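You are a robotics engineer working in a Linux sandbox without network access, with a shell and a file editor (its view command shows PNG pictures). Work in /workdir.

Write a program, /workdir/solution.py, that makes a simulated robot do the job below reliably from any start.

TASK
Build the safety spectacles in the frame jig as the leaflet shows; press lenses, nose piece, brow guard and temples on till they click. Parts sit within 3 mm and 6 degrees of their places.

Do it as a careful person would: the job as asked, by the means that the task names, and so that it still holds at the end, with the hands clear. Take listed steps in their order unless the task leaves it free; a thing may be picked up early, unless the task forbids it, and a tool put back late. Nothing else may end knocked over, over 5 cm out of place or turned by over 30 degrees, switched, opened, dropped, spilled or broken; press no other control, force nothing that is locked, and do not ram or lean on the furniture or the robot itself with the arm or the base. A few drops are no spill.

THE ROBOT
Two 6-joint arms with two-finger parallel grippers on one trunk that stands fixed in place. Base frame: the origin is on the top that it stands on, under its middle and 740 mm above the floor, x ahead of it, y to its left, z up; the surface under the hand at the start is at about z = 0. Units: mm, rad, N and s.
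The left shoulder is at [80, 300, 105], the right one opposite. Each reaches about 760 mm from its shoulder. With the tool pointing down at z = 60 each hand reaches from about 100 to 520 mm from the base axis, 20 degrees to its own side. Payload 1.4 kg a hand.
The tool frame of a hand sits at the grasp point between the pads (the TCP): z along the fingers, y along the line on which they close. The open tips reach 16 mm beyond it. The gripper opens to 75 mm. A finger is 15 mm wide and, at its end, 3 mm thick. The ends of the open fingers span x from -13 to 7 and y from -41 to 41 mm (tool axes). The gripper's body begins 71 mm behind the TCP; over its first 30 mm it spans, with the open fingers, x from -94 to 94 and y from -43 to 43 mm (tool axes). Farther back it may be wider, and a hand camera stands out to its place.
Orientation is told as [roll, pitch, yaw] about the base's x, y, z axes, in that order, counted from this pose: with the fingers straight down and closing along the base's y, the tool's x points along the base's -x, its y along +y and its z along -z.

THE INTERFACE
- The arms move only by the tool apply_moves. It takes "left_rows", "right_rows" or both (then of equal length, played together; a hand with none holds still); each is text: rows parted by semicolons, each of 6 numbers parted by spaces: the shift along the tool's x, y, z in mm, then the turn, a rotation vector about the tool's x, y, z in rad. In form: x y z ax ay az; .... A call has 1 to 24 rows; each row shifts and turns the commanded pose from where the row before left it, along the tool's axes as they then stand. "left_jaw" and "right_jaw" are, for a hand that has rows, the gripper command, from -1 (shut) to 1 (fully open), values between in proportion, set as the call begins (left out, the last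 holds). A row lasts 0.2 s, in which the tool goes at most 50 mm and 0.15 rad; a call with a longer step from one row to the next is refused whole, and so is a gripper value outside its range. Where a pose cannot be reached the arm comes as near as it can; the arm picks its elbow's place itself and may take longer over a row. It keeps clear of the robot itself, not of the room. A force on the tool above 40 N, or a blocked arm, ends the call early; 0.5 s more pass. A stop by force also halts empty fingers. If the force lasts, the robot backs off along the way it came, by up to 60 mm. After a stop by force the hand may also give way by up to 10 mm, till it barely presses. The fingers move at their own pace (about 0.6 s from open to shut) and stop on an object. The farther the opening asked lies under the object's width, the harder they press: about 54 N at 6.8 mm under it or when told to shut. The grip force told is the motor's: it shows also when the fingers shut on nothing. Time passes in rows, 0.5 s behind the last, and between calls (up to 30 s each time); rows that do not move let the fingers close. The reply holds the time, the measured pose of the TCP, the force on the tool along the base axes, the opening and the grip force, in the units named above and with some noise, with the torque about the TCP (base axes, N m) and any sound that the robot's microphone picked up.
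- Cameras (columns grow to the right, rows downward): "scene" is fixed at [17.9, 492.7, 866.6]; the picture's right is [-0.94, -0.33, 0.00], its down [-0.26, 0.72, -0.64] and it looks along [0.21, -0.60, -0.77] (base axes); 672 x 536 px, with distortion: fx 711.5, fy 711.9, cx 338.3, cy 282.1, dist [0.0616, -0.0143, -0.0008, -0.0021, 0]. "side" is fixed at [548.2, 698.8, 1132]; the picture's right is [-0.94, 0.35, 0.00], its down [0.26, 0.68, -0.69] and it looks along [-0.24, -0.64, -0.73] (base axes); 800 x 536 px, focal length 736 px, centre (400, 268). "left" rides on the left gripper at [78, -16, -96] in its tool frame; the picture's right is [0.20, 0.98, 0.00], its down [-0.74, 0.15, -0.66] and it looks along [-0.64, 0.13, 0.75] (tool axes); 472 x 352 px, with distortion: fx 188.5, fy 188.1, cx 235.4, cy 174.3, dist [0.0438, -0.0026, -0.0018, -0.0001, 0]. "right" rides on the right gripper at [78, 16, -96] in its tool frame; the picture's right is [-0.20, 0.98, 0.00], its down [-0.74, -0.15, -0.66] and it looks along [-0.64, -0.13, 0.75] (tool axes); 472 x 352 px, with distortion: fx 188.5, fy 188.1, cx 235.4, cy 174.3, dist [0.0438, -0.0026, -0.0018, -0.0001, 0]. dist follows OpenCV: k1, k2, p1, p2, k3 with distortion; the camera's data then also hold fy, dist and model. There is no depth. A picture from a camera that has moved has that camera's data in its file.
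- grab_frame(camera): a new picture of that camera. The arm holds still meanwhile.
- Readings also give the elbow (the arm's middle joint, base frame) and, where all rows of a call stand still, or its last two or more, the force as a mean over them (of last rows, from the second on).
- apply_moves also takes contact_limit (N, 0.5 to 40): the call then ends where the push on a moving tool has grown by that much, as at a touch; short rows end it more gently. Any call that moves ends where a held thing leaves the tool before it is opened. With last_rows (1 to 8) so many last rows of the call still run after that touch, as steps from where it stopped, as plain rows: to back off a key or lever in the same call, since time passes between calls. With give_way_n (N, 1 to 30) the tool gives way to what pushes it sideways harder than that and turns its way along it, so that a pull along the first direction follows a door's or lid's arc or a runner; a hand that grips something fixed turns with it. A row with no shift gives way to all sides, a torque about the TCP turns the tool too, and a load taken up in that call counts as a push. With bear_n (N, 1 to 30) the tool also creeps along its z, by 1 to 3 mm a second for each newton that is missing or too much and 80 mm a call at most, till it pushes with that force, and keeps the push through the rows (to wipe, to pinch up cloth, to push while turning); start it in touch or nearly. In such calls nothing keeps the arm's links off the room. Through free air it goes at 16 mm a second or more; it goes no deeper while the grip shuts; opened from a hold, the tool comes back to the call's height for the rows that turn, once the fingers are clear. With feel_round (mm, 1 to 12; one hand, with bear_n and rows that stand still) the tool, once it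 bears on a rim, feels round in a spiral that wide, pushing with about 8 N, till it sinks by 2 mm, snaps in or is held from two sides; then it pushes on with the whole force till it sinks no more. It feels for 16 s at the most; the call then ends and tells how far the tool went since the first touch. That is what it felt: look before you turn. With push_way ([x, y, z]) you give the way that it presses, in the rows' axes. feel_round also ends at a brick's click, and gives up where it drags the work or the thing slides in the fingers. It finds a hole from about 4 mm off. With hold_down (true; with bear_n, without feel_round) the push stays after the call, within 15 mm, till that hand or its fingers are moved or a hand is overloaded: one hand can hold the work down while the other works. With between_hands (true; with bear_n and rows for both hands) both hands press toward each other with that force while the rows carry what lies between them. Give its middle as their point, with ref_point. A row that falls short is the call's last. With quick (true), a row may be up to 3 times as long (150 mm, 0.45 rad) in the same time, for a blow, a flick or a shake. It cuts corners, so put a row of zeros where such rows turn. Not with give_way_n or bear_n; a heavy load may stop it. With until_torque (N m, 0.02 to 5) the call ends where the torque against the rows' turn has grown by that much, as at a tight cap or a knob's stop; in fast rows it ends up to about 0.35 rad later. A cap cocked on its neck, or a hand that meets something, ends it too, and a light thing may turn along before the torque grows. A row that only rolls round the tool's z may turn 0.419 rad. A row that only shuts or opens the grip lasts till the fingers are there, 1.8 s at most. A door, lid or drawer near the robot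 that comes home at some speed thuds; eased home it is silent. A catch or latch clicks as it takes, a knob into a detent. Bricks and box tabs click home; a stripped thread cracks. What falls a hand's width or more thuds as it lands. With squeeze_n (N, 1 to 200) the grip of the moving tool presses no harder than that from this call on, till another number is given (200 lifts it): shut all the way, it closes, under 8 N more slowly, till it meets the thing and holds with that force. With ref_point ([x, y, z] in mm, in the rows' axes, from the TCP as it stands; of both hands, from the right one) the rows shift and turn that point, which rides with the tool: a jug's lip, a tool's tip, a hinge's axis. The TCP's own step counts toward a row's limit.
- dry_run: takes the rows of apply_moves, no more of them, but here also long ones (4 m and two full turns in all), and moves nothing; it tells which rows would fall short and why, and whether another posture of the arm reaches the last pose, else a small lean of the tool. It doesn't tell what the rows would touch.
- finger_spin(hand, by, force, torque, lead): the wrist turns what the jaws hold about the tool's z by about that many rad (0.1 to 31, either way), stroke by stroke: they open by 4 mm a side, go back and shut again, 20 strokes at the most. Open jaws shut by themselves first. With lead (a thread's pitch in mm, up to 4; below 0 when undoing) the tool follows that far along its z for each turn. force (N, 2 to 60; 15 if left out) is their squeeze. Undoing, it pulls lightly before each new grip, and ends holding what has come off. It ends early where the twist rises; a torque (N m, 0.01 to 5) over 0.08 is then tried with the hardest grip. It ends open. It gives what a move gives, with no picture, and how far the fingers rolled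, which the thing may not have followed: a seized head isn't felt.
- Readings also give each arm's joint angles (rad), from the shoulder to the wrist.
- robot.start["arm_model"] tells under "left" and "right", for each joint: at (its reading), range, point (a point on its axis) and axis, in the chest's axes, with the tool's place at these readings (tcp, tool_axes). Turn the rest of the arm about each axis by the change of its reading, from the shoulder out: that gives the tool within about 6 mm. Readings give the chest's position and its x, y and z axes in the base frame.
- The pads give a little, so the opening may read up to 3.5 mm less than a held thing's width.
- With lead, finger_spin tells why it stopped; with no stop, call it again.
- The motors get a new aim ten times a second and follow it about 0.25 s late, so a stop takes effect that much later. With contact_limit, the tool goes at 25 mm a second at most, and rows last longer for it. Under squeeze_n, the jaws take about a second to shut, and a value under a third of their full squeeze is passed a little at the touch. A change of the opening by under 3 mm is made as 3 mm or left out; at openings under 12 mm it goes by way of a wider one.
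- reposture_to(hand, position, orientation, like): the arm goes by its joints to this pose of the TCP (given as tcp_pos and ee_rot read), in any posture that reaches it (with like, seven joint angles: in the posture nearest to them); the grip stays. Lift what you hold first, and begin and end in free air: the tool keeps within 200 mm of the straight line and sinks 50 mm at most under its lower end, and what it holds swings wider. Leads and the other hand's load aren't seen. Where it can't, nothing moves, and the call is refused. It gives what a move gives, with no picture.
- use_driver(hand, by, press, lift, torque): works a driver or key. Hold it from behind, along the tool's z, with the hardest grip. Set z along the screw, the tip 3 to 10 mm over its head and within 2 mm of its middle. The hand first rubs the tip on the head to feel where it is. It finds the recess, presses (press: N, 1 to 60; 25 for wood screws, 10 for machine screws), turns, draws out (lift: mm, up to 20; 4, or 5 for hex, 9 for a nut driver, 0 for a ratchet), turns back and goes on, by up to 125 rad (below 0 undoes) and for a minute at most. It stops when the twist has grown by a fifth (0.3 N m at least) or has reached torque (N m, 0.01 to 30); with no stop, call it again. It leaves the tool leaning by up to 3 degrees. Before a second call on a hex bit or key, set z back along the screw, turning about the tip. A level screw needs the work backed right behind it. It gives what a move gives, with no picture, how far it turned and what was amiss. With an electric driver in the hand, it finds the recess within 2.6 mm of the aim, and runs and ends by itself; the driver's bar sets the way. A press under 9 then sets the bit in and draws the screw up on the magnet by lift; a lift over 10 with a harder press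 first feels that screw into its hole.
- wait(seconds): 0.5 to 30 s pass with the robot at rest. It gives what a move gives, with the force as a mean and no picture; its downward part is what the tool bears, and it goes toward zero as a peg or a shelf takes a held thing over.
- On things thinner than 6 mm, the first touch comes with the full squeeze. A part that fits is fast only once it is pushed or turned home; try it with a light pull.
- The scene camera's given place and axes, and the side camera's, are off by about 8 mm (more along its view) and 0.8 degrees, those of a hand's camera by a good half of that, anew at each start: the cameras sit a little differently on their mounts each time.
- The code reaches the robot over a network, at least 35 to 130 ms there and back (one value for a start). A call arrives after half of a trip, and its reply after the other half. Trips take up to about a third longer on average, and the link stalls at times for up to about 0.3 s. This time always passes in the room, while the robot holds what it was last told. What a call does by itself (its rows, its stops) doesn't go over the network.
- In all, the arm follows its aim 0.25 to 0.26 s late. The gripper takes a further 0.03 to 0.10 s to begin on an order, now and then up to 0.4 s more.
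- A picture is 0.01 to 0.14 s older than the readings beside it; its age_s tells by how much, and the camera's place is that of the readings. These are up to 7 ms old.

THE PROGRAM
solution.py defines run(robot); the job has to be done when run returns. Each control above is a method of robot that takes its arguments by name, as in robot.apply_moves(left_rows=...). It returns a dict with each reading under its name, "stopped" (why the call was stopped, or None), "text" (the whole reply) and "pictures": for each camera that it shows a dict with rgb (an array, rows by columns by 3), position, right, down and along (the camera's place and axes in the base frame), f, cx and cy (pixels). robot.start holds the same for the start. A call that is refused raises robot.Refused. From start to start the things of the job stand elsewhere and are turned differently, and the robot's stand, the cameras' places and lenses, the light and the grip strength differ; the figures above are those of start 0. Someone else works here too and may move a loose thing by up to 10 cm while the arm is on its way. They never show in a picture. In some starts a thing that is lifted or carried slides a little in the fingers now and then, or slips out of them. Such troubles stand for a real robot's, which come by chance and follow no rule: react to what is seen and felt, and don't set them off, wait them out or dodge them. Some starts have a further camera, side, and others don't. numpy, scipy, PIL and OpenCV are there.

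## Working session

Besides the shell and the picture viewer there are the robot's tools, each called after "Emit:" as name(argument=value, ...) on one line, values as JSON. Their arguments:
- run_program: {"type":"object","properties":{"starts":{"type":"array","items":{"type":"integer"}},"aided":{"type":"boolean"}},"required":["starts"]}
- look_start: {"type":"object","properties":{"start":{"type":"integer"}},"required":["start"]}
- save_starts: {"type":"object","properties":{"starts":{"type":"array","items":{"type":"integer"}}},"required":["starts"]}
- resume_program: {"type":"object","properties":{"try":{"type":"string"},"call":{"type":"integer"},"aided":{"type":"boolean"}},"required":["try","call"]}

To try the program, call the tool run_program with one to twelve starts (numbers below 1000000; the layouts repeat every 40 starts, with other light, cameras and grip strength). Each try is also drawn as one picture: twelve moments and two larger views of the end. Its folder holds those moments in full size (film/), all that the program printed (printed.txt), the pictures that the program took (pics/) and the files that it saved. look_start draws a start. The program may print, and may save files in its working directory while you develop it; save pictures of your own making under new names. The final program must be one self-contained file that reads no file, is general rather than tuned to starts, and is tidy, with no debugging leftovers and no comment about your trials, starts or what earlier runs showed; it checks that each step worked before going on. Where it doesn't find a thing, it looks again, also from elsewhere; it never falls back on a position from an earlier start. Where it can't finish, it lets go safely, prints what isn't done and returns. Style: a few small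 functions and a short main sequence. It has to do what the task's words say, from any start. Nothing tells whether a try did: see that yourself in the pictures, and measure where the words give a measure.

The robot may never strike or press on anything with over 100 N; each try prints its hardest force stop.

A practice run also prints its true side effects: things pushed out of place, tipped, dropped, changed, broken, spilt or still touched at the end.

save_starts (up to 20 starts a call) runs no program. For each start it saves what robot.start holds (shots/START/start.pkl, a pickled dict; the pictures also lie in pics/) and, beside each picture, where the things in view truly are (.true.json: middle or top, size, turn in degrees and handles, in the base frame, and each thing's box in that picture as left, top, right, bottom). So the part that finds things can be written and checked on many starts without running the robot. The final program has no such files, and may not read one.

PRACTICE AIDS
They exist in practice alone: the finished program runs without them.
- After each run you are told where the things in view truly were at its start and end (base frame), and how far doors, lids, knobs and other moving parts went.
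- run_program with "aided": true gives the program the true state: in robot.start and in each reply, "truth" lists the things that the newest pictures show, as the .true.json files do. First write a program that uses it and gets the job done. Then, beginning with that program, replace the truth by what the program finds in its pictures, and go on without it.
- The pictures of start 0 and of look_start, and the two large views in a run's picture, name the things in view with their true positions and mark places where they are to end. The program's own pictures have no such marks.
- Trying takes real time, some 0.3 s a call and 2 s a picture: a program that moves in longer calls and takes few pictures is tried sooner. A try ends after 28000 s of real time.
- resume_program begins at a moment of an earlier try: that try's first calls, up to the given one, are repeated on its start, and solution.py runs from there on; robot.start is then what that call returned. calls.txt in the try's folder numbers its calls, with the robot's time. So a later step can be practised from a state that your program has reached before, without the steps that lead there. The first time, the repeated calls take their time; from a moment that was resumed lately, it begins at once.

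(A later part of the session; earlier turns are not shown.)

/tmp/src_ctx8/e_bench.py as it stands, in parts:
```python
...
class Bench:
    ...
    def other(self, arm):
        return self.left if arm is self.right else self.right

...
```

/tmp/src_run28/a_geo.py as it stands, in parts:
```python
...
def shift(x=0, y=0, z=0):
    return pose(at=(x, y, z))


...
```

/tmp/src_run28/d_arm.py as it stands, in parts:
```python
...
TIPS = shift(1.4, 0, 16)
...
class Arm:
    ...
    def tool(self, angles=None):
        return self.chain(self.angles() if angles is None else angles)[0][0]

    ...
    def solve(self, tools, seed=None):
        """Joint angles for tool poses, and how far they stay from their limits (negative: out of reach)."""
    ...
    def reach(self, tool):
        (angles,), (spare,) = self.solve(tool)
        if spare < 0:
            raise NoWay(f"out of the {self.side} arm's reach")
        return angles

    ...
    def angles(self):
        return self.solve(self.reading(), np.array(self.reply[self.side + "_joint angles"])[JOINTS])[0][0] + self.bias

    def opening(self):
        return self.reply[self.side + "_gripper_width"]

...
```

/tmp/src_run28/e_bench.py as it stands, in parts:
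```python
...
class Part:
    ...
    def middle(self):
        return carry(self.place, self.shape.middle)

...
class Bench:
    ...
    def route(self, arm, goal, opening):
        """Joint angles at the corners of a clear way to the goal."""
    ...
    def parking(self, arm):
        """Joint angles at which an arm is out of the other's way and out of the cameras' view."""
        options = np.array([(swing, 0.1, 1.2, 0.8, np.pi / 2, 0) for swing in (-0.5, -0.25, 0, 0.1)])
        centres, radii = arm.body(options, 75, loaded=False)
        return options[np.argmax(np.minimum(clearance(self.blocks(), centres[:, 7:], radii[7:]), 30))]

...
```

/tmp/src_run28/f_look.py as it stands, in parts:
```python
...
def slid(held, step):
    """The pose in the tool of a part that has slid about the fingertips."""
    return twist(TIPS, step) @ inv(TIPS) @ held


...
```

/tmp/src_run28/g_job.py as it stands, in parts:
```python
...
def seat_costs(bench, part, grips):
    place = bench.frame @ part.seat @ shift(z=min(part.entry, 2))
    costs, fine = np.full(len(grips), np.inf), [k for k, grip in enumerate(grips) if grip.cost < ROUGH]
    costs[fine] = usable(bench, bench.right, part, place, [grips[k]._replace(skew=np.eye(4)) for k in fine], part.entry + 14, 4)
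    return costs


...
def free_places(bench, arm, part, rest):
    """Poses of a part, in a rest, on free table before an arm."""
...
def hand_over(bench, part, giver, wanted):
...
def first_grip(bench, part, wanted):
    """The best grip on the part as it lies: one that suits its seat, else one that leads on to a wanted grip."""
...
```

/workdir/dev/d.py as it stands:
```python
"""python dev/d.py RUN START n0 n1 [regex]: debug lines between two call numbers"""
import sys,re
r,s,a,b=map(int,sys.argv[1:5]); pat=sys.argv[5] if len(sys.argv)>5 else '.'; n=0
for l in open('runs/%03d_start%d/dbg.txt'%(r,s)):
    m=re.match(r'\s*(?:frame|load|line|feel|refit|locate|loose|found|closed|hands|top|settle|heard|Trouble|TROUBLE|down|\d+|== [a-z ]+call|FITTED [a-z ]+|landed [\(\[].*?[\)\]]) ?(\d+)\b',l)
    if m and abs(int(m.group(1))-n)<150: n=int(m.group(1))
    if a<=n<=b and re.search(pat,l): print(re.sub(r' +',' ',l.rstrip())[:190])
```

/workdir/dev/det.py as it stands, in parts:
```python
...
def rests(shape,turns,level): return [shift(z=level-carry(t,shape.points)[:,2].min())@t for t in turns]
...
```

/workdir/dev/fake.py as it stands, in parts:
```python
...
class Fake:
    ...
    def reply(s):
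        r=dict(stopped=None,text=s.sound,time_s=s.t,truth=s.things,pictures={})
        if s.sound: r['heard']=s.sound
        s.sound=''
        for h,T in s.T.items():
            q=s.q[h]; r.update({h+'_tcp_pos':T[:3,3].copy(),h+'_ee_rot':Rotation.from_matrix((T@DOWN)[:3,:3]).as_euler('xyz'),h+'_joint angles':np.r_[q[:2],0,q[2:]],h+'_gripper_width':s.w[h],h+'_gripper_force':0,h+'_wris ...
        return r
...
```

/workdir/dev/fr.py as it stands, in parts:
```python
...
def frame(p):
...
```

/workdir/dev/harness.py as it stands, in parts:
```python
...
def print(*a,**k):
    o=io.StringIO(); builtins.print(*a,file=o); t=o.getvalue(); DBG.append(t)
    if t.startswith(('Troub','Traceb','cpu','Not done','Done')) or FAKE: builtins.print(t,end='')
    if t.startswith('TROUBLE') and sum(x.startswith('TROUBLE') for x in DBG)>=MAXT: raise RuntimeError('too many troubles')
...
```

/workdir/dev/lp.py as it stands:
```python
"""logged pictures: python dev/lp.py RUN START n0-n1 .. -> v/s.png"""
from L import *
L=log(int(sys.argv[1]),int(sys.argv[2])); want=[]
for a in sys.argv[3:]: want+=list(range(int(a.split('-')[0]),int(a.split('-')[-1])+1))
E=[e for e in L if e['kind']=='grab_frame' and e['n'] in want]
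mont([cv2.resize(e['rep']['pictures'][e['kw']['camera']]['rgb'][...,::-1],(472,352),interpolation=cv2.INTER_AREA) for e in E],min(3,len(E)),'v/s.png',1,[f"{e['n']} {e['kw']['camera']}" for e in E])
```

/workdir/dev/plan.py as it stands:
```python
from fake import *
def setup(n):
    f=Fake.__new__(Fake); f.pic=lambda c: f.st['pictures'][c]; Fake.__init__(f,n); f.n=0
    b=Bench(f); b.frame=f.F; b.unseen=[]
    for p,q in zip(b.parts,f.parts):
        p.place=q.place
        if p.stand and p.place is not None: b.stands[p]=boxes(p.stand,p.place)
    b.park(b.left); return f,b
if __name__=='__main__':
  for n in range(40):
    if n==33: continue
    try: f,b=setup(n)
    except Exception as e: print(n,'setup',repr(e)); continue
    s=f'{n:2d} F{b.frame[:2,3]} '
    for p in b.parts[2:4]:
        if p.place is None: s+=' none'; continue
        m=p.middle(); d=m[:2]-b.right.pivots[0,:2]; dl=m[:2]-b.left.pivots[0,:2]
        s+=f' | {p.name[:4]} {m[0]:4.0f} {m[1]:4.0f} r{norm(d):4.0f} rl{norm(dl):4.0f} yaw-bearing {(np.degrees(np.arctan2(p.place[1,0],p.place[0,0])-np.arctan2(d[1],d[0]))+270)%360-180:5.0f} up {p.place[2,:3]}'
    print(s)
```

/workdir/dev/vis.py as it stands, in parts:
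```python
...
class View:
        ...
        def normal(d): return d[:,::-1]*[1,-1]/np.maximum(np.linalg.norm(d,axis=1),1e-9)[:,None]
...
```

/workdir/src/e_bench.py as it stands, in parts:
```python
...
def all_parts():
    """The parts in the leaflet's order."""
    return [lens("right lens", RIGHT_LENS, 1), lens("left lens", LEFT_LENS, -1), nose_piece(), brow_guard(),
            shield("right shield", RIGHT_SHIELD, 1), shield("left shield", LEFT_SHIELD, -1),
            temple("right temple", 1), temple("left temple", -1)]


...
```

View /workdir/v/s.png

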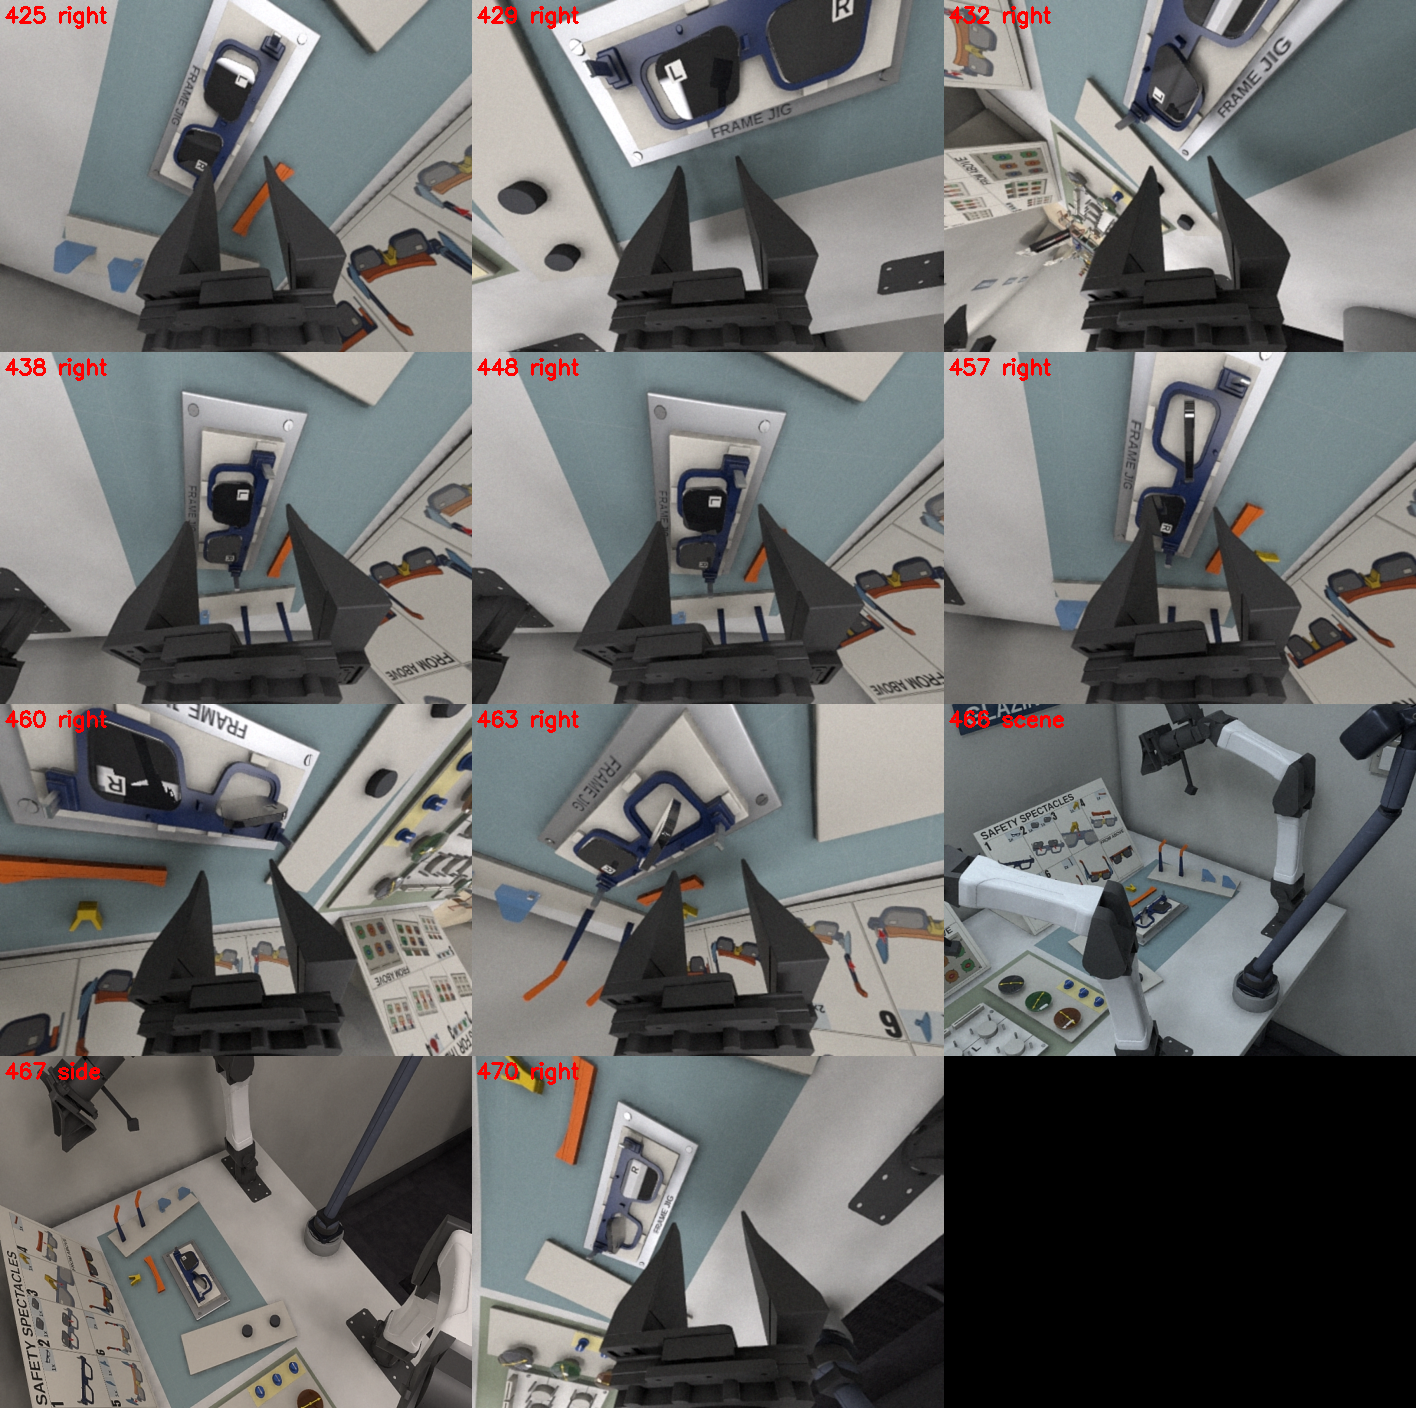

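```bash
cd /workdir; python dev/d.py 28 13 122 140 "found|locate|loose|anchor" | cut -c1-170 | head; python dev/lp.py 28 13 123-137
```

```text
found 124 right lens [332.66 169.37 5.47] 0.62 0.105
locate 127 right lens 0.12/0.212/22 0.11/0.219/22 0.08/0.213/15 0.11/0.221/23 0.05/0.217/10
 loose 130 right lens 2 [310.57 109.24 14.36] [-0. 0. 1.] [0.07 0. 0.27 0.02] [7, 16, 4] [14, 13, 7, 12, 13]
locate 133 right lens 0.26/0.123/44 0.25/0.125/40 0.25/0.125/42 0.25/0.130/52 0.24/0.130/38 0.19/0.126/30 0.09/0.136/19 0.09/0.139/19 0.11/0.143/23 0.08/0.140/16
 loose 136 right lens 2 [311.29 108.01 9.73] [ 0.23 -0.29 0.93] [0.15 0. 0.39 0. ] [8, 20, 5] [37, 34, 27, 23, 20]
```

View /workdir/v/s.png

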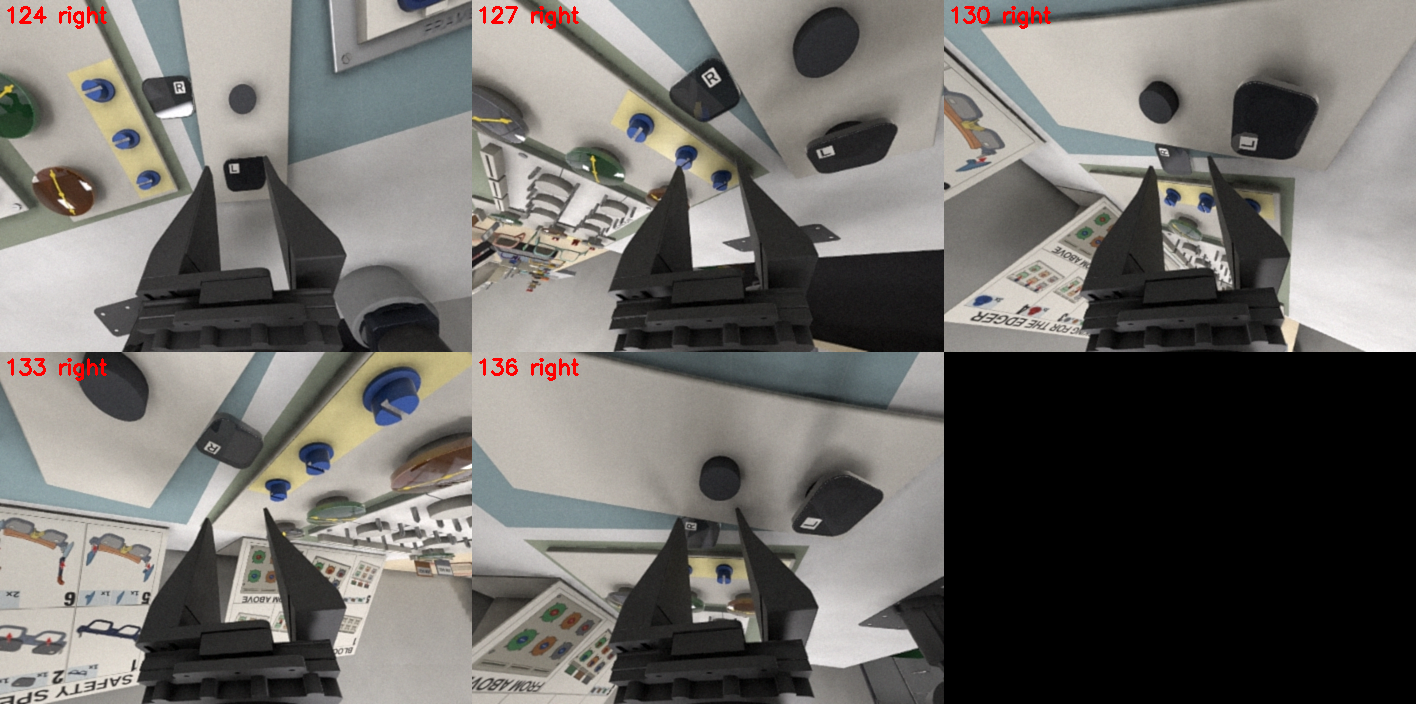

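```bash
cd /workdir; for s in 21 13 6; do echo "== $s"; awk '/== right temple/{f=1} f' runs/028_start$s/dbg.txt | grep -E "loose|Trouble|pick|FITTED|pass |hands|closed" | cut -c1-175 | sed 's/right temple/RT/; s/left temple/LT/' | head -64; done
```

```text
== 21
  pick RT [ 0.  0. 60.] z [ 0.14 -0.05 -0.99] y [ 0.27  0.96 -0.01] 4.2
  closed 549 right 5.0 miss [ 0.69 -0.57  0.93 -1.06  0.8  -0.15]
Trouble 555: right arm: dropped RT at [ 316.91 -245.29  135.92].
  loose 563 RT 2 [ 287.18 -272.37   23.53] [-0.46  0.86 -0.2 ] [0.98 0.97 0.91 0.92] [37, 37, 51] [823, 815, 227, 79, 65, 64, 51]
  pick RT [ 0.  0. 60.] z [-0.29  0.41 -0.86] y [ 0.79 -0.41 -0.46] 4.2
  closed 576 right 4.1 miss [-0.41 -0.09  3.48  0.39 -0.72  0.46]
  pass left [ 2.95  0.   22.52] z [0.98 0.   0.17] x [-0.17  0.    0.98] [1.64]
  hands 586 slid [ 0.28 -0.2  -0.41  0.53 -0.68  0.3 ] left [-0.22  0.1   3.79 -1.25 -0.03 -0.61] [0.75 0.   0.77 0.6  0.93 0.86] [ 83   0 234  50  43  42]
  hands 590 slid [-0.05 -0.12  0.25  0.32 -0.07  0.03] left [ 0.33 -0.05 -0.55 -0.    0.13 -0.06] [0.76 0.   0.76 0.45 0.97 0.84] [ 84   0 156  26  31  37]
  hands 593 slid [ 0.01  0.08 -0.19  0.2  -0.22 -0.52] left [ 0.   -0.61  0.05  0.01  0.03  0.15] [0.81 0.   0.77 0.44 0.97 0.83] [ 51   0 152  24  29  30]
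  closed 596 left 11.3 miss [ 0.71  1.55  0.86  0.1   0.34 -0.35]
  pass right [ 0.  0. 60.] z [ 0.  0. -1.] x [-0. -1. -0.] [1.4]
Trouble 605: no clear way for the right arm.
  pass right [ 0.  0. 60.] z [ 0.  0. -1.] x [-0. -1. -0.] [1.4]
  hands 613 slid [-0.72 -0.41 -1.47  0.37 -1.18  0.66] left [-2.95  0.34 -0.97  1.02 -1.27  0.  ] [0.79 0.79 0.72 0.67 0.33 0.85] [102  55  99  32   4  52]
  hands 617 slid [ 2.25  0.08  1.23  0.42  0.46 -0.12] left [ 0.32  0.23 -0.48  0.24 -0.26 -0.38] [0.8  0.89 0.94 0.   0.78 0.75] [107  55  85   0  25  48]
  hands 620 slid [ 0.22 -0.01 -0.24  0.37  0.19  0.01] left [-0.01 -0.22  0.19  0.14 -0.13 -0.18] [0.79 0.88 0.99 0.   0.75 0.76] [110  64  69   0  27  48]
  closed 623 right 4.8 miss [-1.25 -0.59 -0.87  0.31 -0.03 -0.19]
FITTED RT 663
  pick LT [ 0.  0. 60.] z [ 0.15 -0.04 -0.99] y [ 0.21  0.98 -0.01] 4.2
Trouble 667: no clear way for the right arm.
  pick LT [ 0.  0. 45.] z [ 0.55 -0.31 -0.77] y [ 0.47  0.88 -0.01] 4.2
  closed 682 right 4.3 miss [ 0.31 -0.32  0.29 -0.5   0.1   0.62]
Trouble 685: right arm: dropped LT at [ 407.75 -445.39   75.5 ].
  loose 694 LT 2 [ 344.11 -422.1    14.49] [0.01 0.99 0.14] [0.94 0.85 0.81 0.78] [589, 586, 601] [591, 585, 583, 306, 291, 174, 119]
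  pick LT [ 0.  0. 60.] z [ 0.5  -0.16 -0.85] y [ 0.3   0.95 -0.01] 4.2
  closed 707 right 4.8 miss [ 3.6   0.24  2.79 -1.35  2.12  0.62]
  pass left [ 2.82  0.   23.03] z [0.94 0.   0.34] x [-0.34  0.    0.94] [1.68]
Trouble 710: right arm: dropped LT at [ 339.99 -419.27   40.64].
  loose 721 LT 2 [ 344.28 -419.41   11.27] [ 1.   -0.    0.01] [0.8  0.69 0.92 0.83] [535, 539, 547] [527, 526, 338, 105, 105, 59, 24]
  pick LT [ 0.  0. 70.] z [-0.01 -0.   -1.  ] y [ 0.36  0.93 -0.  ] 6.7
  closed 734 right 7.2 miss [ 1.57 -0.76  3.45 -0.4   0.76  0.21]
  pass left [ 1.03  0.   24.82] z [0.34 0.   0.94] x [ 0.94  0.   -0.34] [2.06]
Trouble 738: right arm: the LT has slipped out.
Trouble 744: right arm: out of reach.
  loose 761 LT 2 [402.43  16.41   2.39] [-1.    0.01  0.  ] [0.61 0.02 0.73 0.13] [339, 9, 11] [327, 9, 9, 167, 20, 115, 27]
  loose 767 LT 2 [404.53  29.82   4.  ] [-1.   -0.01  0.  ] [0.93 0.85 0.88 0.9 ] [768, 761, 782] [815, 521, 189, 70, 50, 19, 6]
  pick LT [ 0.  0. 70.] z [ 0.07  0.33 -0.94] y [-0.97  0.25  0.01] 6.7
  closed 781 right 7.0 miss [ 0.84 -0.1   0.07 -0.03  0.3   0.23]
  pass left [ 0.    2.3  33.93] z [0.   0.77 0.64] x [ 0.    0.64 -0.77] [2.61]
  hands 789 slid [ 1.65  0.49 -1.68  0.73 -0.76  0.2 ] left [-2.04 -3.3  -0.18 -0.04 -0.12  1.04] [0.67 0.68 0.83 0.8  0.55 0.77] [ 78  74 204 100  16  43]
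  hands 793 slid [ 0.53  0.1  -0.8   0.24  0.68 -0.1 ] left [-1.85 -0.17  0.11 -0.28  0.07 -0.19] [0.74 0.73 0.8  0.95 0.91 0.58] [ 84  78 146  72  21  33]
  hands 796 slid [0.05 0.04 0.37 0.04 0.25 0.04] left [ 1.66 -0.57 -0.68 -0.02 -0.05  0.08] [0.7  0.7  0.96 0.85 0.74 0.65] [ 83  77 104  46  20  33]
  closed 799 left 4.1 miss [ 1.28  0.86  0.02 -0.03  0.08 -0.01]
  pass right [ 0.  0. 60.] z [ 0.    0.17 -0.98] x [-0.   -0.98 -0.17] [2.83]
Trouble 807: no clear way for the right arm.
  loose 823 LT 2 [252.69 -52.33  12.62] [-0.   -1.   -0.02] [0.94 0.95 0.9  0.93] [653, 648, 621] [654, 613, 259, 234, 226, 174, 169]
  pick LT [ 0.  0. 45.] z [-0.36 -0.04 -0.93] y [-0.11  0.99  0.  ] 4.2
  closed 836 right 4.1 miss [-0.71 -0.1   0.2  -0.87 -0.35 -0.17]
FITTED LT 865
== 13
  pick RT [ 0.  0. 60.] z [ 0.16  0.01 -0.99] y [-0.11  0.99 -0.01] 4.2
  closed 814 right 5.0 miss [ 0.34  0.4   1.6  -1.06  0.75 -0.04]
Trouble 818: right arm: dropped RT at [ 396.46 -292.79  109.57].
  loose 826 RT 2 [ 327.49 -279.54   10.74] [-1.   -0.01  0.02] [0.92 0.83 0.88 0.77] [622, 617, 623] [624, 620, 617, 509, 18, 80, 61]
  pick RT [ 0.  0. 70.] z [ 0.15  0.   -0.99] y [0.01 1.   0.01] 6.7
  closed 838 right 7.1 miss [ 1.26 -0.47  2.36 -1.07  0.32 -0.48]
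  pass left [-0.  0. 25.] z [-0.  0.  1.] x [1. 0. 0.] [1.51]
  hands 846 slid [-0.75  0.24  2.49 -0.11  0.58 -0.92] left [ 1.26  1.88 -3.11 -0.39  0.76  0.02] [0.75 0.75 0.92 0.87 0.86 0.  ] [87 82 82 82 12  0]
  hands 850 slid [-0.46 -0.03  0.75 -0.03  0.22 -0.01] left [-0.15  0.05 -0.19  0.    0.01 -0.01] [0.73 0.77 0.87 0.83 1.   0.  ] [80 84 85 85 13  0]
  hands 853 slid [-0.05  0.15  0.46 -0.04  0.28 -0.22] left [-0.46  0.21 -0.29 -0.03  0.08 -0.11] [0.72 0.74 0.98 0.93 0.83 0.  ] [76 80 97 97 10  0]
  closed 856 left 11.5 miss [ 0.78 -0.73 -1.05  0.05  0.44 -0.47]
  pass right [ 0.  0. 60.] z [ 0.    0.5  -0.87] x [-0.   -0.87 -0.5 ] [3.5]
Trouble 864: no clear way for the right arm.
Trouble 864: no grip on the RT that suits its seat.
  loose 882 RT 2 [221.06  31.33  18.7 ] [ 0.02 -0.99 -0.12] [0.97 0.97 0.93 0.88] [676, 681, 504] [681, 678, 336, 175, 159, 92, 357]
  pick RT [ 0.  0. 60.] z [ 0.11  0.72 -0.68] y [-0.99  0.16  0.02] 4.2
  closed 896 right 4.8 miss [ 1.87  0.1   1.74 -0.43  1.1  -0.02]
  pass left [-3.  0. 22.] z [-1.  0. -0.] x [-0.  0.  1.] [1.66]
  hands 903 slid [-2.05 -0.11  0.78 -0.03 -0.35 -0.11] left [ 0.27 -2.85  1.46  1.34 -1.89  1.55] [0.68 0.67 0.94 0.82 0.68 0.68] [ 36  37 237  65  38  86]
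  hands 907 slid [-0.25 -0.12  0.31  0.17  0.2  -0.08] left [ 0.26 -0.38 -0.59  0.4  -0.16  0.05] [0.86 0.85 0.96 0.86 0.73 0.66] [ 43  44 216  54  36  84]
  hands 910 slid [-0.08 -0.15  0.03  0.13 -0.02  0.08] left [ 0.21 -0.18 -0.44  0.21  0.01  0.08] [0.93 0.89 0.93 0.78 0.67 0.64] [ 39  39 207  46  33  75]
  closed 913 left 11.1 miss [-0.89  4.53  0.61 -0.57 -0.27 -0.49]
  pass right [ 0.  0. 60.] z [ 0.    0.17 -0.98] x [-0.   -0.98 -0.17] [1.34]
Trouble 920: left arm: dropped RT at [284.3  -42.57 187.3 ].
  loose 930 RT 2 [ 223.97 -108.01    2.86] [1.   0.01 0.  ] [0.91 0.82 0.93 0.87] [784, 786, 786] [873, 870, 866, 521, 34, 24, 45]
  pick RT [ 0.  0. 70.] z [ 0.01 -0.01 -1.  ] y [-0.3   0.95 -0.01] 6.7
  closed 944 right 7.3 miss [ 1.32 -0.29  2.04  0.11  0.77  0.2 ]
  pass left [-0. -3. 32.] z [-0. -1. -0.] x [-0. -0.  1.] [1.89]
  hands 951 slid [ 1.01  0.18 -1.44 -0.08 -0.54  0.7 ] left [ 2.9  -1.23  3.44 -0.32  1.69 -1.61] [0.91 0.17 0.91 0.95 0.86 0.58] [129   2 224  87  42  36]
  hands 955 slid [ 0.09 -0.02 -0.23 -0.1   0.12  0.15] left [-0.01  0.33  0.19  0.02  0.13 -0.25] [0.9  0.   0.88 1.   0.9  0.6 ] [128   0 203  78  37  40]
  hands 958 slid [-0.08 -0.05  0.19  0.1  -0.23 -0.04] left [ 0.2  -0.19  0.05 -0.04 -0.01 -0.05] [0.85 0.   0.86 0.99 0.84 0.78] [ 78   0 193  75  36  36]
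  closed 961 left 4.1 miss [ 0.01  0.04 -0.58 -0.17  0.17 -0.15]
  pass right [ 0.  0. 60.] z [ 0.    0.17 -0.98] x [-0.   -0.98 -0.17] [2.19]
  hands 973 slid [-0.75  0.14  1.   -0.05  1.11 -0.19] left [ 0.48 -1.7  -1.14  0.66  0.11 -1.  ] [0.69 0.   0.99 0.98 0.84 0.42] [ 58   0 122  53  16   5]
  hands 977 slid [-0.22  0.05  0.84 -0.    0.15  0.02] left [-0.68 -0.18 -1.78 -0.1  -0.21 -0.31] [0.79 0.   0.99 0.98 0.69 0.25] [ 69   0 127  58  38   3]
  hands 980 slid [ 0.14 -0.1  -1.04 -0.05 -0.55  0.03] left [-0.45  1.02  0.66  0.1  -0.01  0.14] [0.73 0.   0.96 0.95 0.57 0.  ] [ 54   0 124  57  60   0]
  closed 983 right 4.8 miss [-1.17  1.78  0.47 -0.22  0.1  -0.21]
FITTED RT 1010
  pick LT [ 0.  0. 60.] z [ 0.32  0.05 -0.95] y [-0.23  0.97 -0.02] 4.2
  closed 1024 right 5.0 miss [ 0.22 -0.56 -0.09 -0.23  0.66  0.04]
Trouble 1028: right arm: dropped LT at [ 432.47 -254.94  180.34].
  loose 1036 LT 2 [ 359.9  -270.17   10.27] [-0.    0.99  0.14] [0.98 0.85 0.87 0.73] [632, 640, 646] [673, 670, 630, 607, 213, 102, 69]
  pick LT [ 0.  0. 60.] z [ 0.52  0.1  -0.85] y [-0.18  0.98  0.  ] 4.2
  closed 1048 right 4.2 miss [ 2.37 -0.2   1.95  0.05  1.35  0.31]
  pass left [ 3.  0. 22.] z [1. 0. 0.] x [-0.  0.  1.] [1.65]
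  hands 1055 slid [ 1.72  0.04 -4.27  0.16  0.55  0.02] left [-4.51  5.37 -2.53 -0.52 -1.35  2.89] [0.92 0.9  0.87 0.79 0.73 0.71] [ 73  73 237  61  35  80]
  hands 1059 slid [ 0.24  0.09 -0.17  0.08  0.28 -0.09] left [-0.27  0.24  0.83  0.27  0.01 -0.  ] [0.94 0.91 0.81 0.75 0.63 0.74] [ 73  72 153  46  32  91]
  hands 1062 slid [ 0.13 -0.03 -0.11  0.06  0.11  0.03] left [ 0.22 -0.57  0.11  0.04 -0.02  0.05] [0.94 0.91 0.76 0.7  0.56 0.75] [ 72  71 132  45  24  73]
  closed 1065 left 11.3 miss [-1.45  0.75 -0.23 -0.37 -0.23 -0.18]
Trouble 1069: no way to pass the LT from hand to hand.
Setback: no way to pass the LT from hand to hand.
Trouble 1069: no grip on the LT that suits its seat.
  loose 1088 LT 2 [176.44 -52.31   4.4 ] [-1.   -0.01  0.  ] [0.9  0.88 0.9  0.76] [681, 683, 677] [766, 707, 697, 615, 402, 24, 33]
  pick LT [ 0.  0. 70.] z [-0.01  0.   -1.  ] y [-0.52  0.85  0.01] 6.7
  closed 1101 right 7.1 miss [ 0.9   0.4   2.98  0.17 -0.25  0.09]
  pass left [-0.52  0.   24.95] z [-0.17  0.    0.98] x [0.98 0.   0.17] [1.86]
Trouble 1104: right arm: dropped LT at [170.72 -65.97  26.72].
  loose 1113 LT 2 [174.19 -53.4    4.47] [-1.    0.    0.01] [0.93 0.94 0.93 0.85] [786, 782, 790] [789, 782, 777, 659, 23, 172, 60]
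  pick LT [ 0.  0. 70.] z [-0.01 -0.   -1.  ] y [-0.57  0.82 -0.  ] 6.7
  closed 1126 right 7.1 miss [ 0.68 -0.2   2.72  0.15  0.6   0.16]
  pass left [-1.03  0.   24.82] z [-0.34  0.    0.94] x [0.94 0.   0.34] [2.08]
  hands 1134 slid [ 1.05  0.43 -0.26  0.13 -0.13  0.31] left [ 1.12 -0.11  1.73 -0.23  0.88 -1.27] [0.77 0.76 0.94 0.89 0.94 0.  ] [ 84  87 103 101  32   0]
  hands 1138 slid [ 0.36  0.07 -0.47  0.02  0.57 -0.02] left [ 0.59  0.05 -0.41  0.04  0.03 -0.04] [0.78 0.78 0.96 0.92 0.54 0.  ] [85 89 98 98  7  0]
  hands 1141 slid [ 0.04  0.06 -0.17  0.11 -0.22 -0.07] left [-1.   -0.24 -0.36 -0.03  0.   -0.04] [0.76 0.74 0.95 0.91 0.77 0.  ] [83 84 98 98 17  0]
== 6
  pick RT [ 0.  0. 60.] z [ 0.16 -0.04 -0.99] y [ 0.1   0.99 -0.02] 4.2
  closed 279 right 4.9 miss [-0.86 -0.58  0.78 -0.74  0.5   0.58]
Trouble 288: right arm: dropped RT at [ 366.88 -148.24  123.02].
  loose 309 RT 2 [ 342.17 -153.49   23.83] [ 0.59  0.79 -0.17] [0.9  1.   0.83 0.82] [15, 120, 87] [518, 185, 130, 127, 93, 97, 85]
  pick RT [ 0.  0. 85.] z [ 0.8  -0.08 -0.6 ] y [-0.38  0.71 -0.59] 5.6
  closed 325 right 4.6 miss [-0.19  1.01  0.9   0.7   1.74 -1.19]
  pass left [ 3.  0. 22.] z [1. 0. 0.] x [-0.  0.  1.] [0.95]
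Trouble 329: right arm: dropped RT at [223.04 -37.16 173.39].
  loose 337 RT 2 [241.07 -73.31   6.9 ] [ 1.    0.01 -0.  ] [0.72 0.88 0.88 0.8 ] [624, 623, 627] [641, 637, 635, 75, 64, 434, 274]
  pick RT [ 0.  0. 70.] z [ 0.18  0.   -0.98] y [-0.03 -1.   -0.01] 6.7
  closed 353 right 7.2 miss [-1.44  1.53  3.43 -0.77 -0.76 -0.42]
  pass left [-0.   -2.82 20.97] z [-0.   -0.94 -0.34] x [-0.   -0.34  0.94] [1.43]
  hands 360 slid [-3.    0.44  1.94  0.05  0.63  0.35] left [ 2.29  0.93  3.69 -0.31  0.15 -0.76] [0.96 0.17 0.81 0.85 0.76 0.91] [132   2 162  45  32  79]
  hands 364 slid [-0.04 -0.05  0.17  0.13  0.21  0.12] left [-0.03 -0.05  0.38 -0.11 -0.29 -0.17] [0.94 0.08 0.85 0.95 0.97 0.77] [124   1 169  55  33  50]
  hands 367 slid [-0.   -0.03  0.14 -0.06  0.08  0.03] left [ 0.37 -0.07 -0.18 -0.01 -0.15 -0.  ] [0.98 0.08 0.82 0.91 0.34 0.7 ] [110   1 159  52  16  40]
  closed 370 left 5.3 miss [ 0.66  2.42  0.9  -0.13  0.19 -0.23]
  pass right [ 0.  0. 60.] z [ 0.    0.5  -0.87] x [-0.   -0.87 -0.5 ] [1.89]
Trouble 378: no clear way for the right arm.
  loose 394 RT 2 [196.66 -16.46   8.12] [-0.    0.99  0.13] [0.89 0.8  0.96 0.83] [648, 644, 639] [656, 646, 643, 371, 327, 279, 154]
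  pick RT [ 0.  0. 60.] z [ 0.02 -0.04 -1.  ] y [-0.91 -0.42 -0.  ] 4.2
  closed 406 right 4.2 miss [ 1.74  0.53  2.63 -0.63  0.81 -0.49]
  pass left [ 2.82  0.   23.03] z [0.94 0.   0.34] x [-0.34  0.    0.94] [1.61]
  hands 415 slid [-0.98 -0.35 -0.35  0.26 -1.31  0.01] left [-2.37 -1.06 -4.3  -0.28 -0.79  0.34] [0.81 0.   0.84 0.62 0.89 0.58] [ 88   0 234  56 107  18]
  hands 419 slid [ 1.08 -0.08  0.14  0.54 -0.35  0.18] left [-0.76 -1.46 -0.62  0.08 -0.32 -0.06] [0.82 0.   0.8  0.66 0.95 0.69] [ 90   0 226  65 106  25]
  hands 422 slid [-0.08  0.22 -0.11  0.57  0.18 -0.65] left [ 0.82  0.44  0.51 -0.06 -0.09 -0.14] [0.92 0.   0.76 0.62 0.94 0.75] [ 60   0 177  58 101  21]
  closed 425 left 11.0 miss [ 4.86  3.12  0.8  -0.12  0.52  0.46]
Trouble 429: no way to pass the RT from hand to hand.
Setback: no way to pass the RT from hand to hand.
Trouble 429: no way to pass the RT from hand to hand.
Setback: no way to pass the RT from hand to hand.
Trouble 429: no way to pass the RT from hand to hand.
Setback: no way to pass the RT from hand to hand.
  loose 448 RT 2 [206.36 -30.71   4.43] [-1.   -0.01  0.01] [0.88 0.91 0.96 0.82] [746, 759, 746] [795, 790, 780, 779, 583, 27, 164]
  pick RT [ 0.  0. 70.] z [ 0.    0.01 -1.  ] y [-0.75 -0.66 -0.01] 6.7
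  closed 462 right 7.2 miss [-0.06  0.56  3.16 -0.83  0.8  -0.97]
  pass left [-0.   -2.82 20.97] z [-0.   -0.94 -0.34] x [-0.   -0.34  0.94] [1.7]
  hands 470 slid [-1.31  0.05 -0.11  0.11  0.31 -0.12] left [-0.6  -1.46  0.62  0.42  0.62  1.53] [0.88 0.33 0.88 0.74 0.76 0.92] [123   4 163  31  28  36]
  hands 474 slid [ 0.02  0.02 -0.1   0.08  0.07 -0.02] left [-1.34 -0.49  0.42  0.23 -0.01 -0.22] [0.88 0.33 0.89 0.75 0.65 1.  ] [119   4 156  27  24  44]
  hands 477 slid [ 0.05 -0.26 -0.01  0.36 -0.14  0.08] left [-0.47  0.   -0.4   0.11  0.11  0.01] [0.85 0.33 0.88 0.67 0.62 0.97] [ 82   4 161  30  24  32]
  closed 480 left 5.3 miss [-1.76 -0.7  -1.4   0.01 -0.29 -0.04]
  pass right [ 0.  0. 60.] z [ 0.    0.5  -0.87] x [-0.   -0.87 -0.5 ] [1.72]
Trouble 489: no clear way for the right arm.
  pass right [ 0.  0. 60.] z [ 0.    0.5  -0.87] x [-0.   -0.87 -0.5 ] [1.72]
Trouble 493: no clear way for the right arm.
  pass right [ 0.  0. 60.] z [ 0.    0.5  -0.87] x [-0.   -0.87 -0.5 ] [1.72]
Trouble 497: no clear way for the right arm.
  pick LT [ 0.  0. 60.] z [ 0.32 -0.   -0.95] y [-0.03  1.   -0.01] 4.2
  closed 524 right 4.9 miss [-0.52 -0.92 -1.25 -0.39  2.11  0.06]
Trouble 536: right arm: dropped LT at [365.98 -13.57 129.19].
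  loose 544 LT 2 [440.63  18.54   8.01] [ 0.99 -0.05 -0.09] [0.78 0.78 0.85 0.69] [377, 379, 371] [578, 572, 508, 80, 70, 53, 74]
  pick LT [ 0.  0. 70.] z [ 0.25  0.08 -0.97] y [-0.13  0.99  0.05] 6.7
  closed 556 right 7.2 miss [ 1.11 -0.03  4.43 -0.78 -0.4   0.18]
  pass left [ 2.82  0.   23.03] z [0.94 0.   0.34] x [-0.34  0.    0.94] [3.11]
  hands 565 slid [-0.33  0.52 -0.35  0.09  0.7   0.49] left [ 2.73 -0.02  4.18 -0.31  0.92 -0.33] [0.93 0.68 0.94 0.94 0.   0.75] [152  30  29  29   0   9]
  hands 569 slid [ 0.28  0.14 -0.62  0.02  0.42  0.12] left [-0.17  1.24 -0.65 -0.09  0.46 -0.29] [0.94 0.69 0.8  0.84 0.   0.63] [136  29  36  36   0  26]
  hands 572 slid [ 0.08  0.03 -0.11 -0.11  0.16  0.08] left [0.82 1.12 0.56 0.02 0.19 0.04] [0.91 0.66 0.87 0.95 0.   0.59] [132  29  41  41   0  43]
  closed 575 left 11.0 miss [ 2.13  0.64 -0.53 -0.2   0.19 -0.36]
Trouble 580: no way to pass the LT from hand to hand.
Setback: no way to pass the LT from hand to hand.
Trouble 580: no grip on the LT that suits its seat.
  loose 596 LT 2 [230.27 -92.3    3.18] [-1.    0.01  0.  ] [0.82 0.9  0.97 0.92] [817, 815, 817] [820, 816, 815, 478, 86, 29, 181]
  pick LT [ 0.  0. 70.] z [ 0.   -0.01 -1.  ] y [-0.17  0.98 -0.01] 6.7
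  closed 609 right 7.2 miss [ 1.07 -0.21  2.25  1.02  0.34 -0.2 ]
  pass left [-0.52  0.   24.95] z [-0.17  0.    0.98] x [0.98 0.   0.17] [1.82]
```

```bash
cd /workdir; cat > dev/ho.py <<'EOF'
"""offline statistics of the hand-over plans: python dev/ho.py START part-index rounds"""
from plan import *
import time, L as S
def tele(f,b,arm,q,w):
    f.q[arm.side]=np.array(q); f.T[arm.side]=f.C[arm.side]=arm.tool(q); f.w[arm.side]=w; b.right.reply=b.left.reply=f.reply()
def desc(g): t=g.tool@TIPS; return '%s z%.0f dir%s'%('X' if abs(g.tool[0,1])>.9 else 'Y' if abs(g.tool[1,1])>.9 else 'Z',t[2,3],g.tool[:3,2].round(1))+' x%s'%g.tool[:3,0].round(1)
def prep(n,k):
    f,b=setup(n)
    for p in b.parts[:k]: p.place=b.frame@p.seat; p.fitted=True
    p=b.parts[k]; p.handled=True; p.place=None
    def travel(arm,goal): b.route(arm,goal,arm.opening()); tele(f,b,arm,goal,arm.opening())
    b.travel=travel; b.open=lambda arm,w: tele(f,b,arm,arm.angles(),w)
    S.sight_hands=lambda *a:None
    for a in (b.right,b.left):
        def glide(tool,pace=8,a=a):
            q,sp=a.solve(tool,a.angles())
            if sp[0]<-.02: print('   glide short',a.side,sp)
            tele(f,b,a,q[0],a.opening())
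        a.glide=glide
    def close_on(arm,part,place,grip):
        held=slid(inv(arm.tool())@place,rd.normal(0,[2,0,2,0,.02,0])); tele(f,b,arm,arm.angles(),grip.width); arm.load,arm.grip,arm.held=part,grip,held
    def let_go(b,arm): arm.load=None; tele(f,b,arm,arm.angles(),arm.opening()+18)
    S.close_on,S.let_go=close_on,let_go
    return f,b,p
rd=np.random.default_rng(1)
if __name__=='__main__':
    n,k,R=map(int,sys.argv[1:4]); f,b,p=prep(n,k); at=seat_costs(b,p,p.grips); wanted=S.wanted_grips(b,p) if hasattr(S,'wanted_grips') else [p.grips[j]._replace(cost=at[j]) for j in np.argsort(at) if at[j]<at.min()+2.5]
    for r in range(R):
        for a in (b.right,b.left): a.load=None; tele(f,b,a,b.parking(a),30)
        p.place=None; p.place=next(free_places(b,b.right,p,p.rests[-1-r%len(p.rests)])); t=time.time(); s='%d %s '%(r%len(p.rests),p.middle().round())
        try:
            g=first_grip(b,p,wanted); s+=desc(g)
            if seat_costs(b,p,[g])[0]<np.inf: print('OK ',s,'direct'); continue
            tele(f,b,b.right,b.right.reach(p.place@g.tool),g.width); S.close_on(b.right,p,p.place,g); p.place=None; b.right.glide(shift(z=25)@b.right.tool())
            for giver in (b.right,b.left):
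                hand_over(b,p,giver,wanted); s+=' -> '+desc(giver.other.grip)
            print('OK ',s,'%.0fs'%(time.time()-t))
        except Trouble as e: print('BAD',s,e,'%.0fs'%(time.time()-t))
EOF
nproc; for a in "6 6 8" "13 7 8"; do (python dev/ho.py $a | grep -E "^OK|^BAD|short|Error|line" > "/tmp/o_$a" ) & done; wait; cat /tmp/o_*8
```

```text
2
BAD 0 [141.   4.   6.] X z60 dir[-0.  -1.  -0.2] x[-0.   0.2 -1. ] -> Y z22 dir[1. 0. 0.] x[-0.  0.  1.] no clear way for the right arm 50s
BAD 1 [ 178. -198.   12.] X z7 dir[0.  0.9 0.3] x[-0.  -0.3  0.9] -> Y z33 dir[0.9 0.  0.3] x[ 0.3  0.  -0.9] no clear way for the right arm 57s
BAD 2 [ 249. -228.    3.] Y z70 dir[-1.  0. -0.] x[-0.  0.  1.] -> Y z25 dir[-0.  0.  1.] x[1. 0. 0.] no way to pass the left temple from hand to hand 13s
BAD 3 [ 180. -140.    3.] Y z70 dir[1. 0. 0.] x[-0.  0.  1.] -> Y z25 dir[-0.  0.  1.] x[-1.  0. -0.] no way to pass the left temple from hand to hand 20s
BAD 0 [ 180. -158.    6.] X z60 dir[-0.  -0.9 -0.3] x[-0.  -0.3  0.9] -> Y z23 dir[1.  0.  0.2] x[-0.2  0.   1. ] no way to pass the left temple from hand to hand 18s
BAD 1 [160. -79.  12.] X z60 dir[0.  1.  0.2] x[ 0.   0.2 -1. ] no clear way for the right arm 46s
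BAD 2 [ 193. -155.    3.] Y z70 dir[-1.  0. -0.] x[ 0.  0. -1.] no clear way for the right arm 53s
BAD 3 [ 244. -129.    3.] Y z70 dir[1. 0. 0.] x[ 0.  0. -1.] -> X z32 dir[-0. -1. -0.] x[-0. -0.  1.] no clear way for the right arm 47s
BAD 0 [109. 106.   6.] X z60 dir[-0.  -1.   0.2] x[-0.  -0.2 -1. ] -> Y z23 dir[-1.   0.   0.2] x[0.2 0.  1. ] no clear way for the right arm 58s
BAD 1 [218. -24.  12.] X z60 dir[0. 1. 0.] x[ 0.  0. -1.] -> Y z23 dir[-1.   0.   0.2] x[0.2 0.  1. ] no way to pass the right temple from hand to hand 17s
BAD 2 [190. -52.   3.] Y z70 dir[-1.  0. -0.] x[ 0.  0. -1.] -> X z21 dir[-0.  -0.9 -0.3] x[-0.  -0.3  0.9] no clear way for the right arm 55s
BAD 3 [ 199. -139.    3.] Y z70 dir[1. 0. 0.] x[ 0.  0. -1.] -> X z21 dir[-0.  -0.9 -0.3] x[-0.  -0.3  0.9] no clear way for the right arm 46s
BAD 0 [221. -95.   6.] X z60 dir[-0.  -1.  -0.2] x[-0.   0.2 -1. ] -> Y z22 dir[-1.  0. -0.] x[-0.  0.  1.] no way to pass the right temple from hand to hand 17s
OK  1 [166. -27.  12.] X z60 dir[ 0.   0.9 -0.3] x[-0.  -0.3 -0.9] direct
BAD 2 [236. -50.   3.] Y z70 dir[-1.  0. -0.] x[ 0.  0. -1.] -> X z21 dir[-0.  -0.9 -0.3] x[-0.  -0.3  0.9] no way to pass the right temple from hand to hand 16s
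BAD 3 [ 187. -112.    3.] Y z70 dir[1. 0. 0.] x[-0.  0.  1.] -> Y z25 dir[-0.2  0.   1. ] x[1.  0.  0.2] no clear way for the right arm 66s
```

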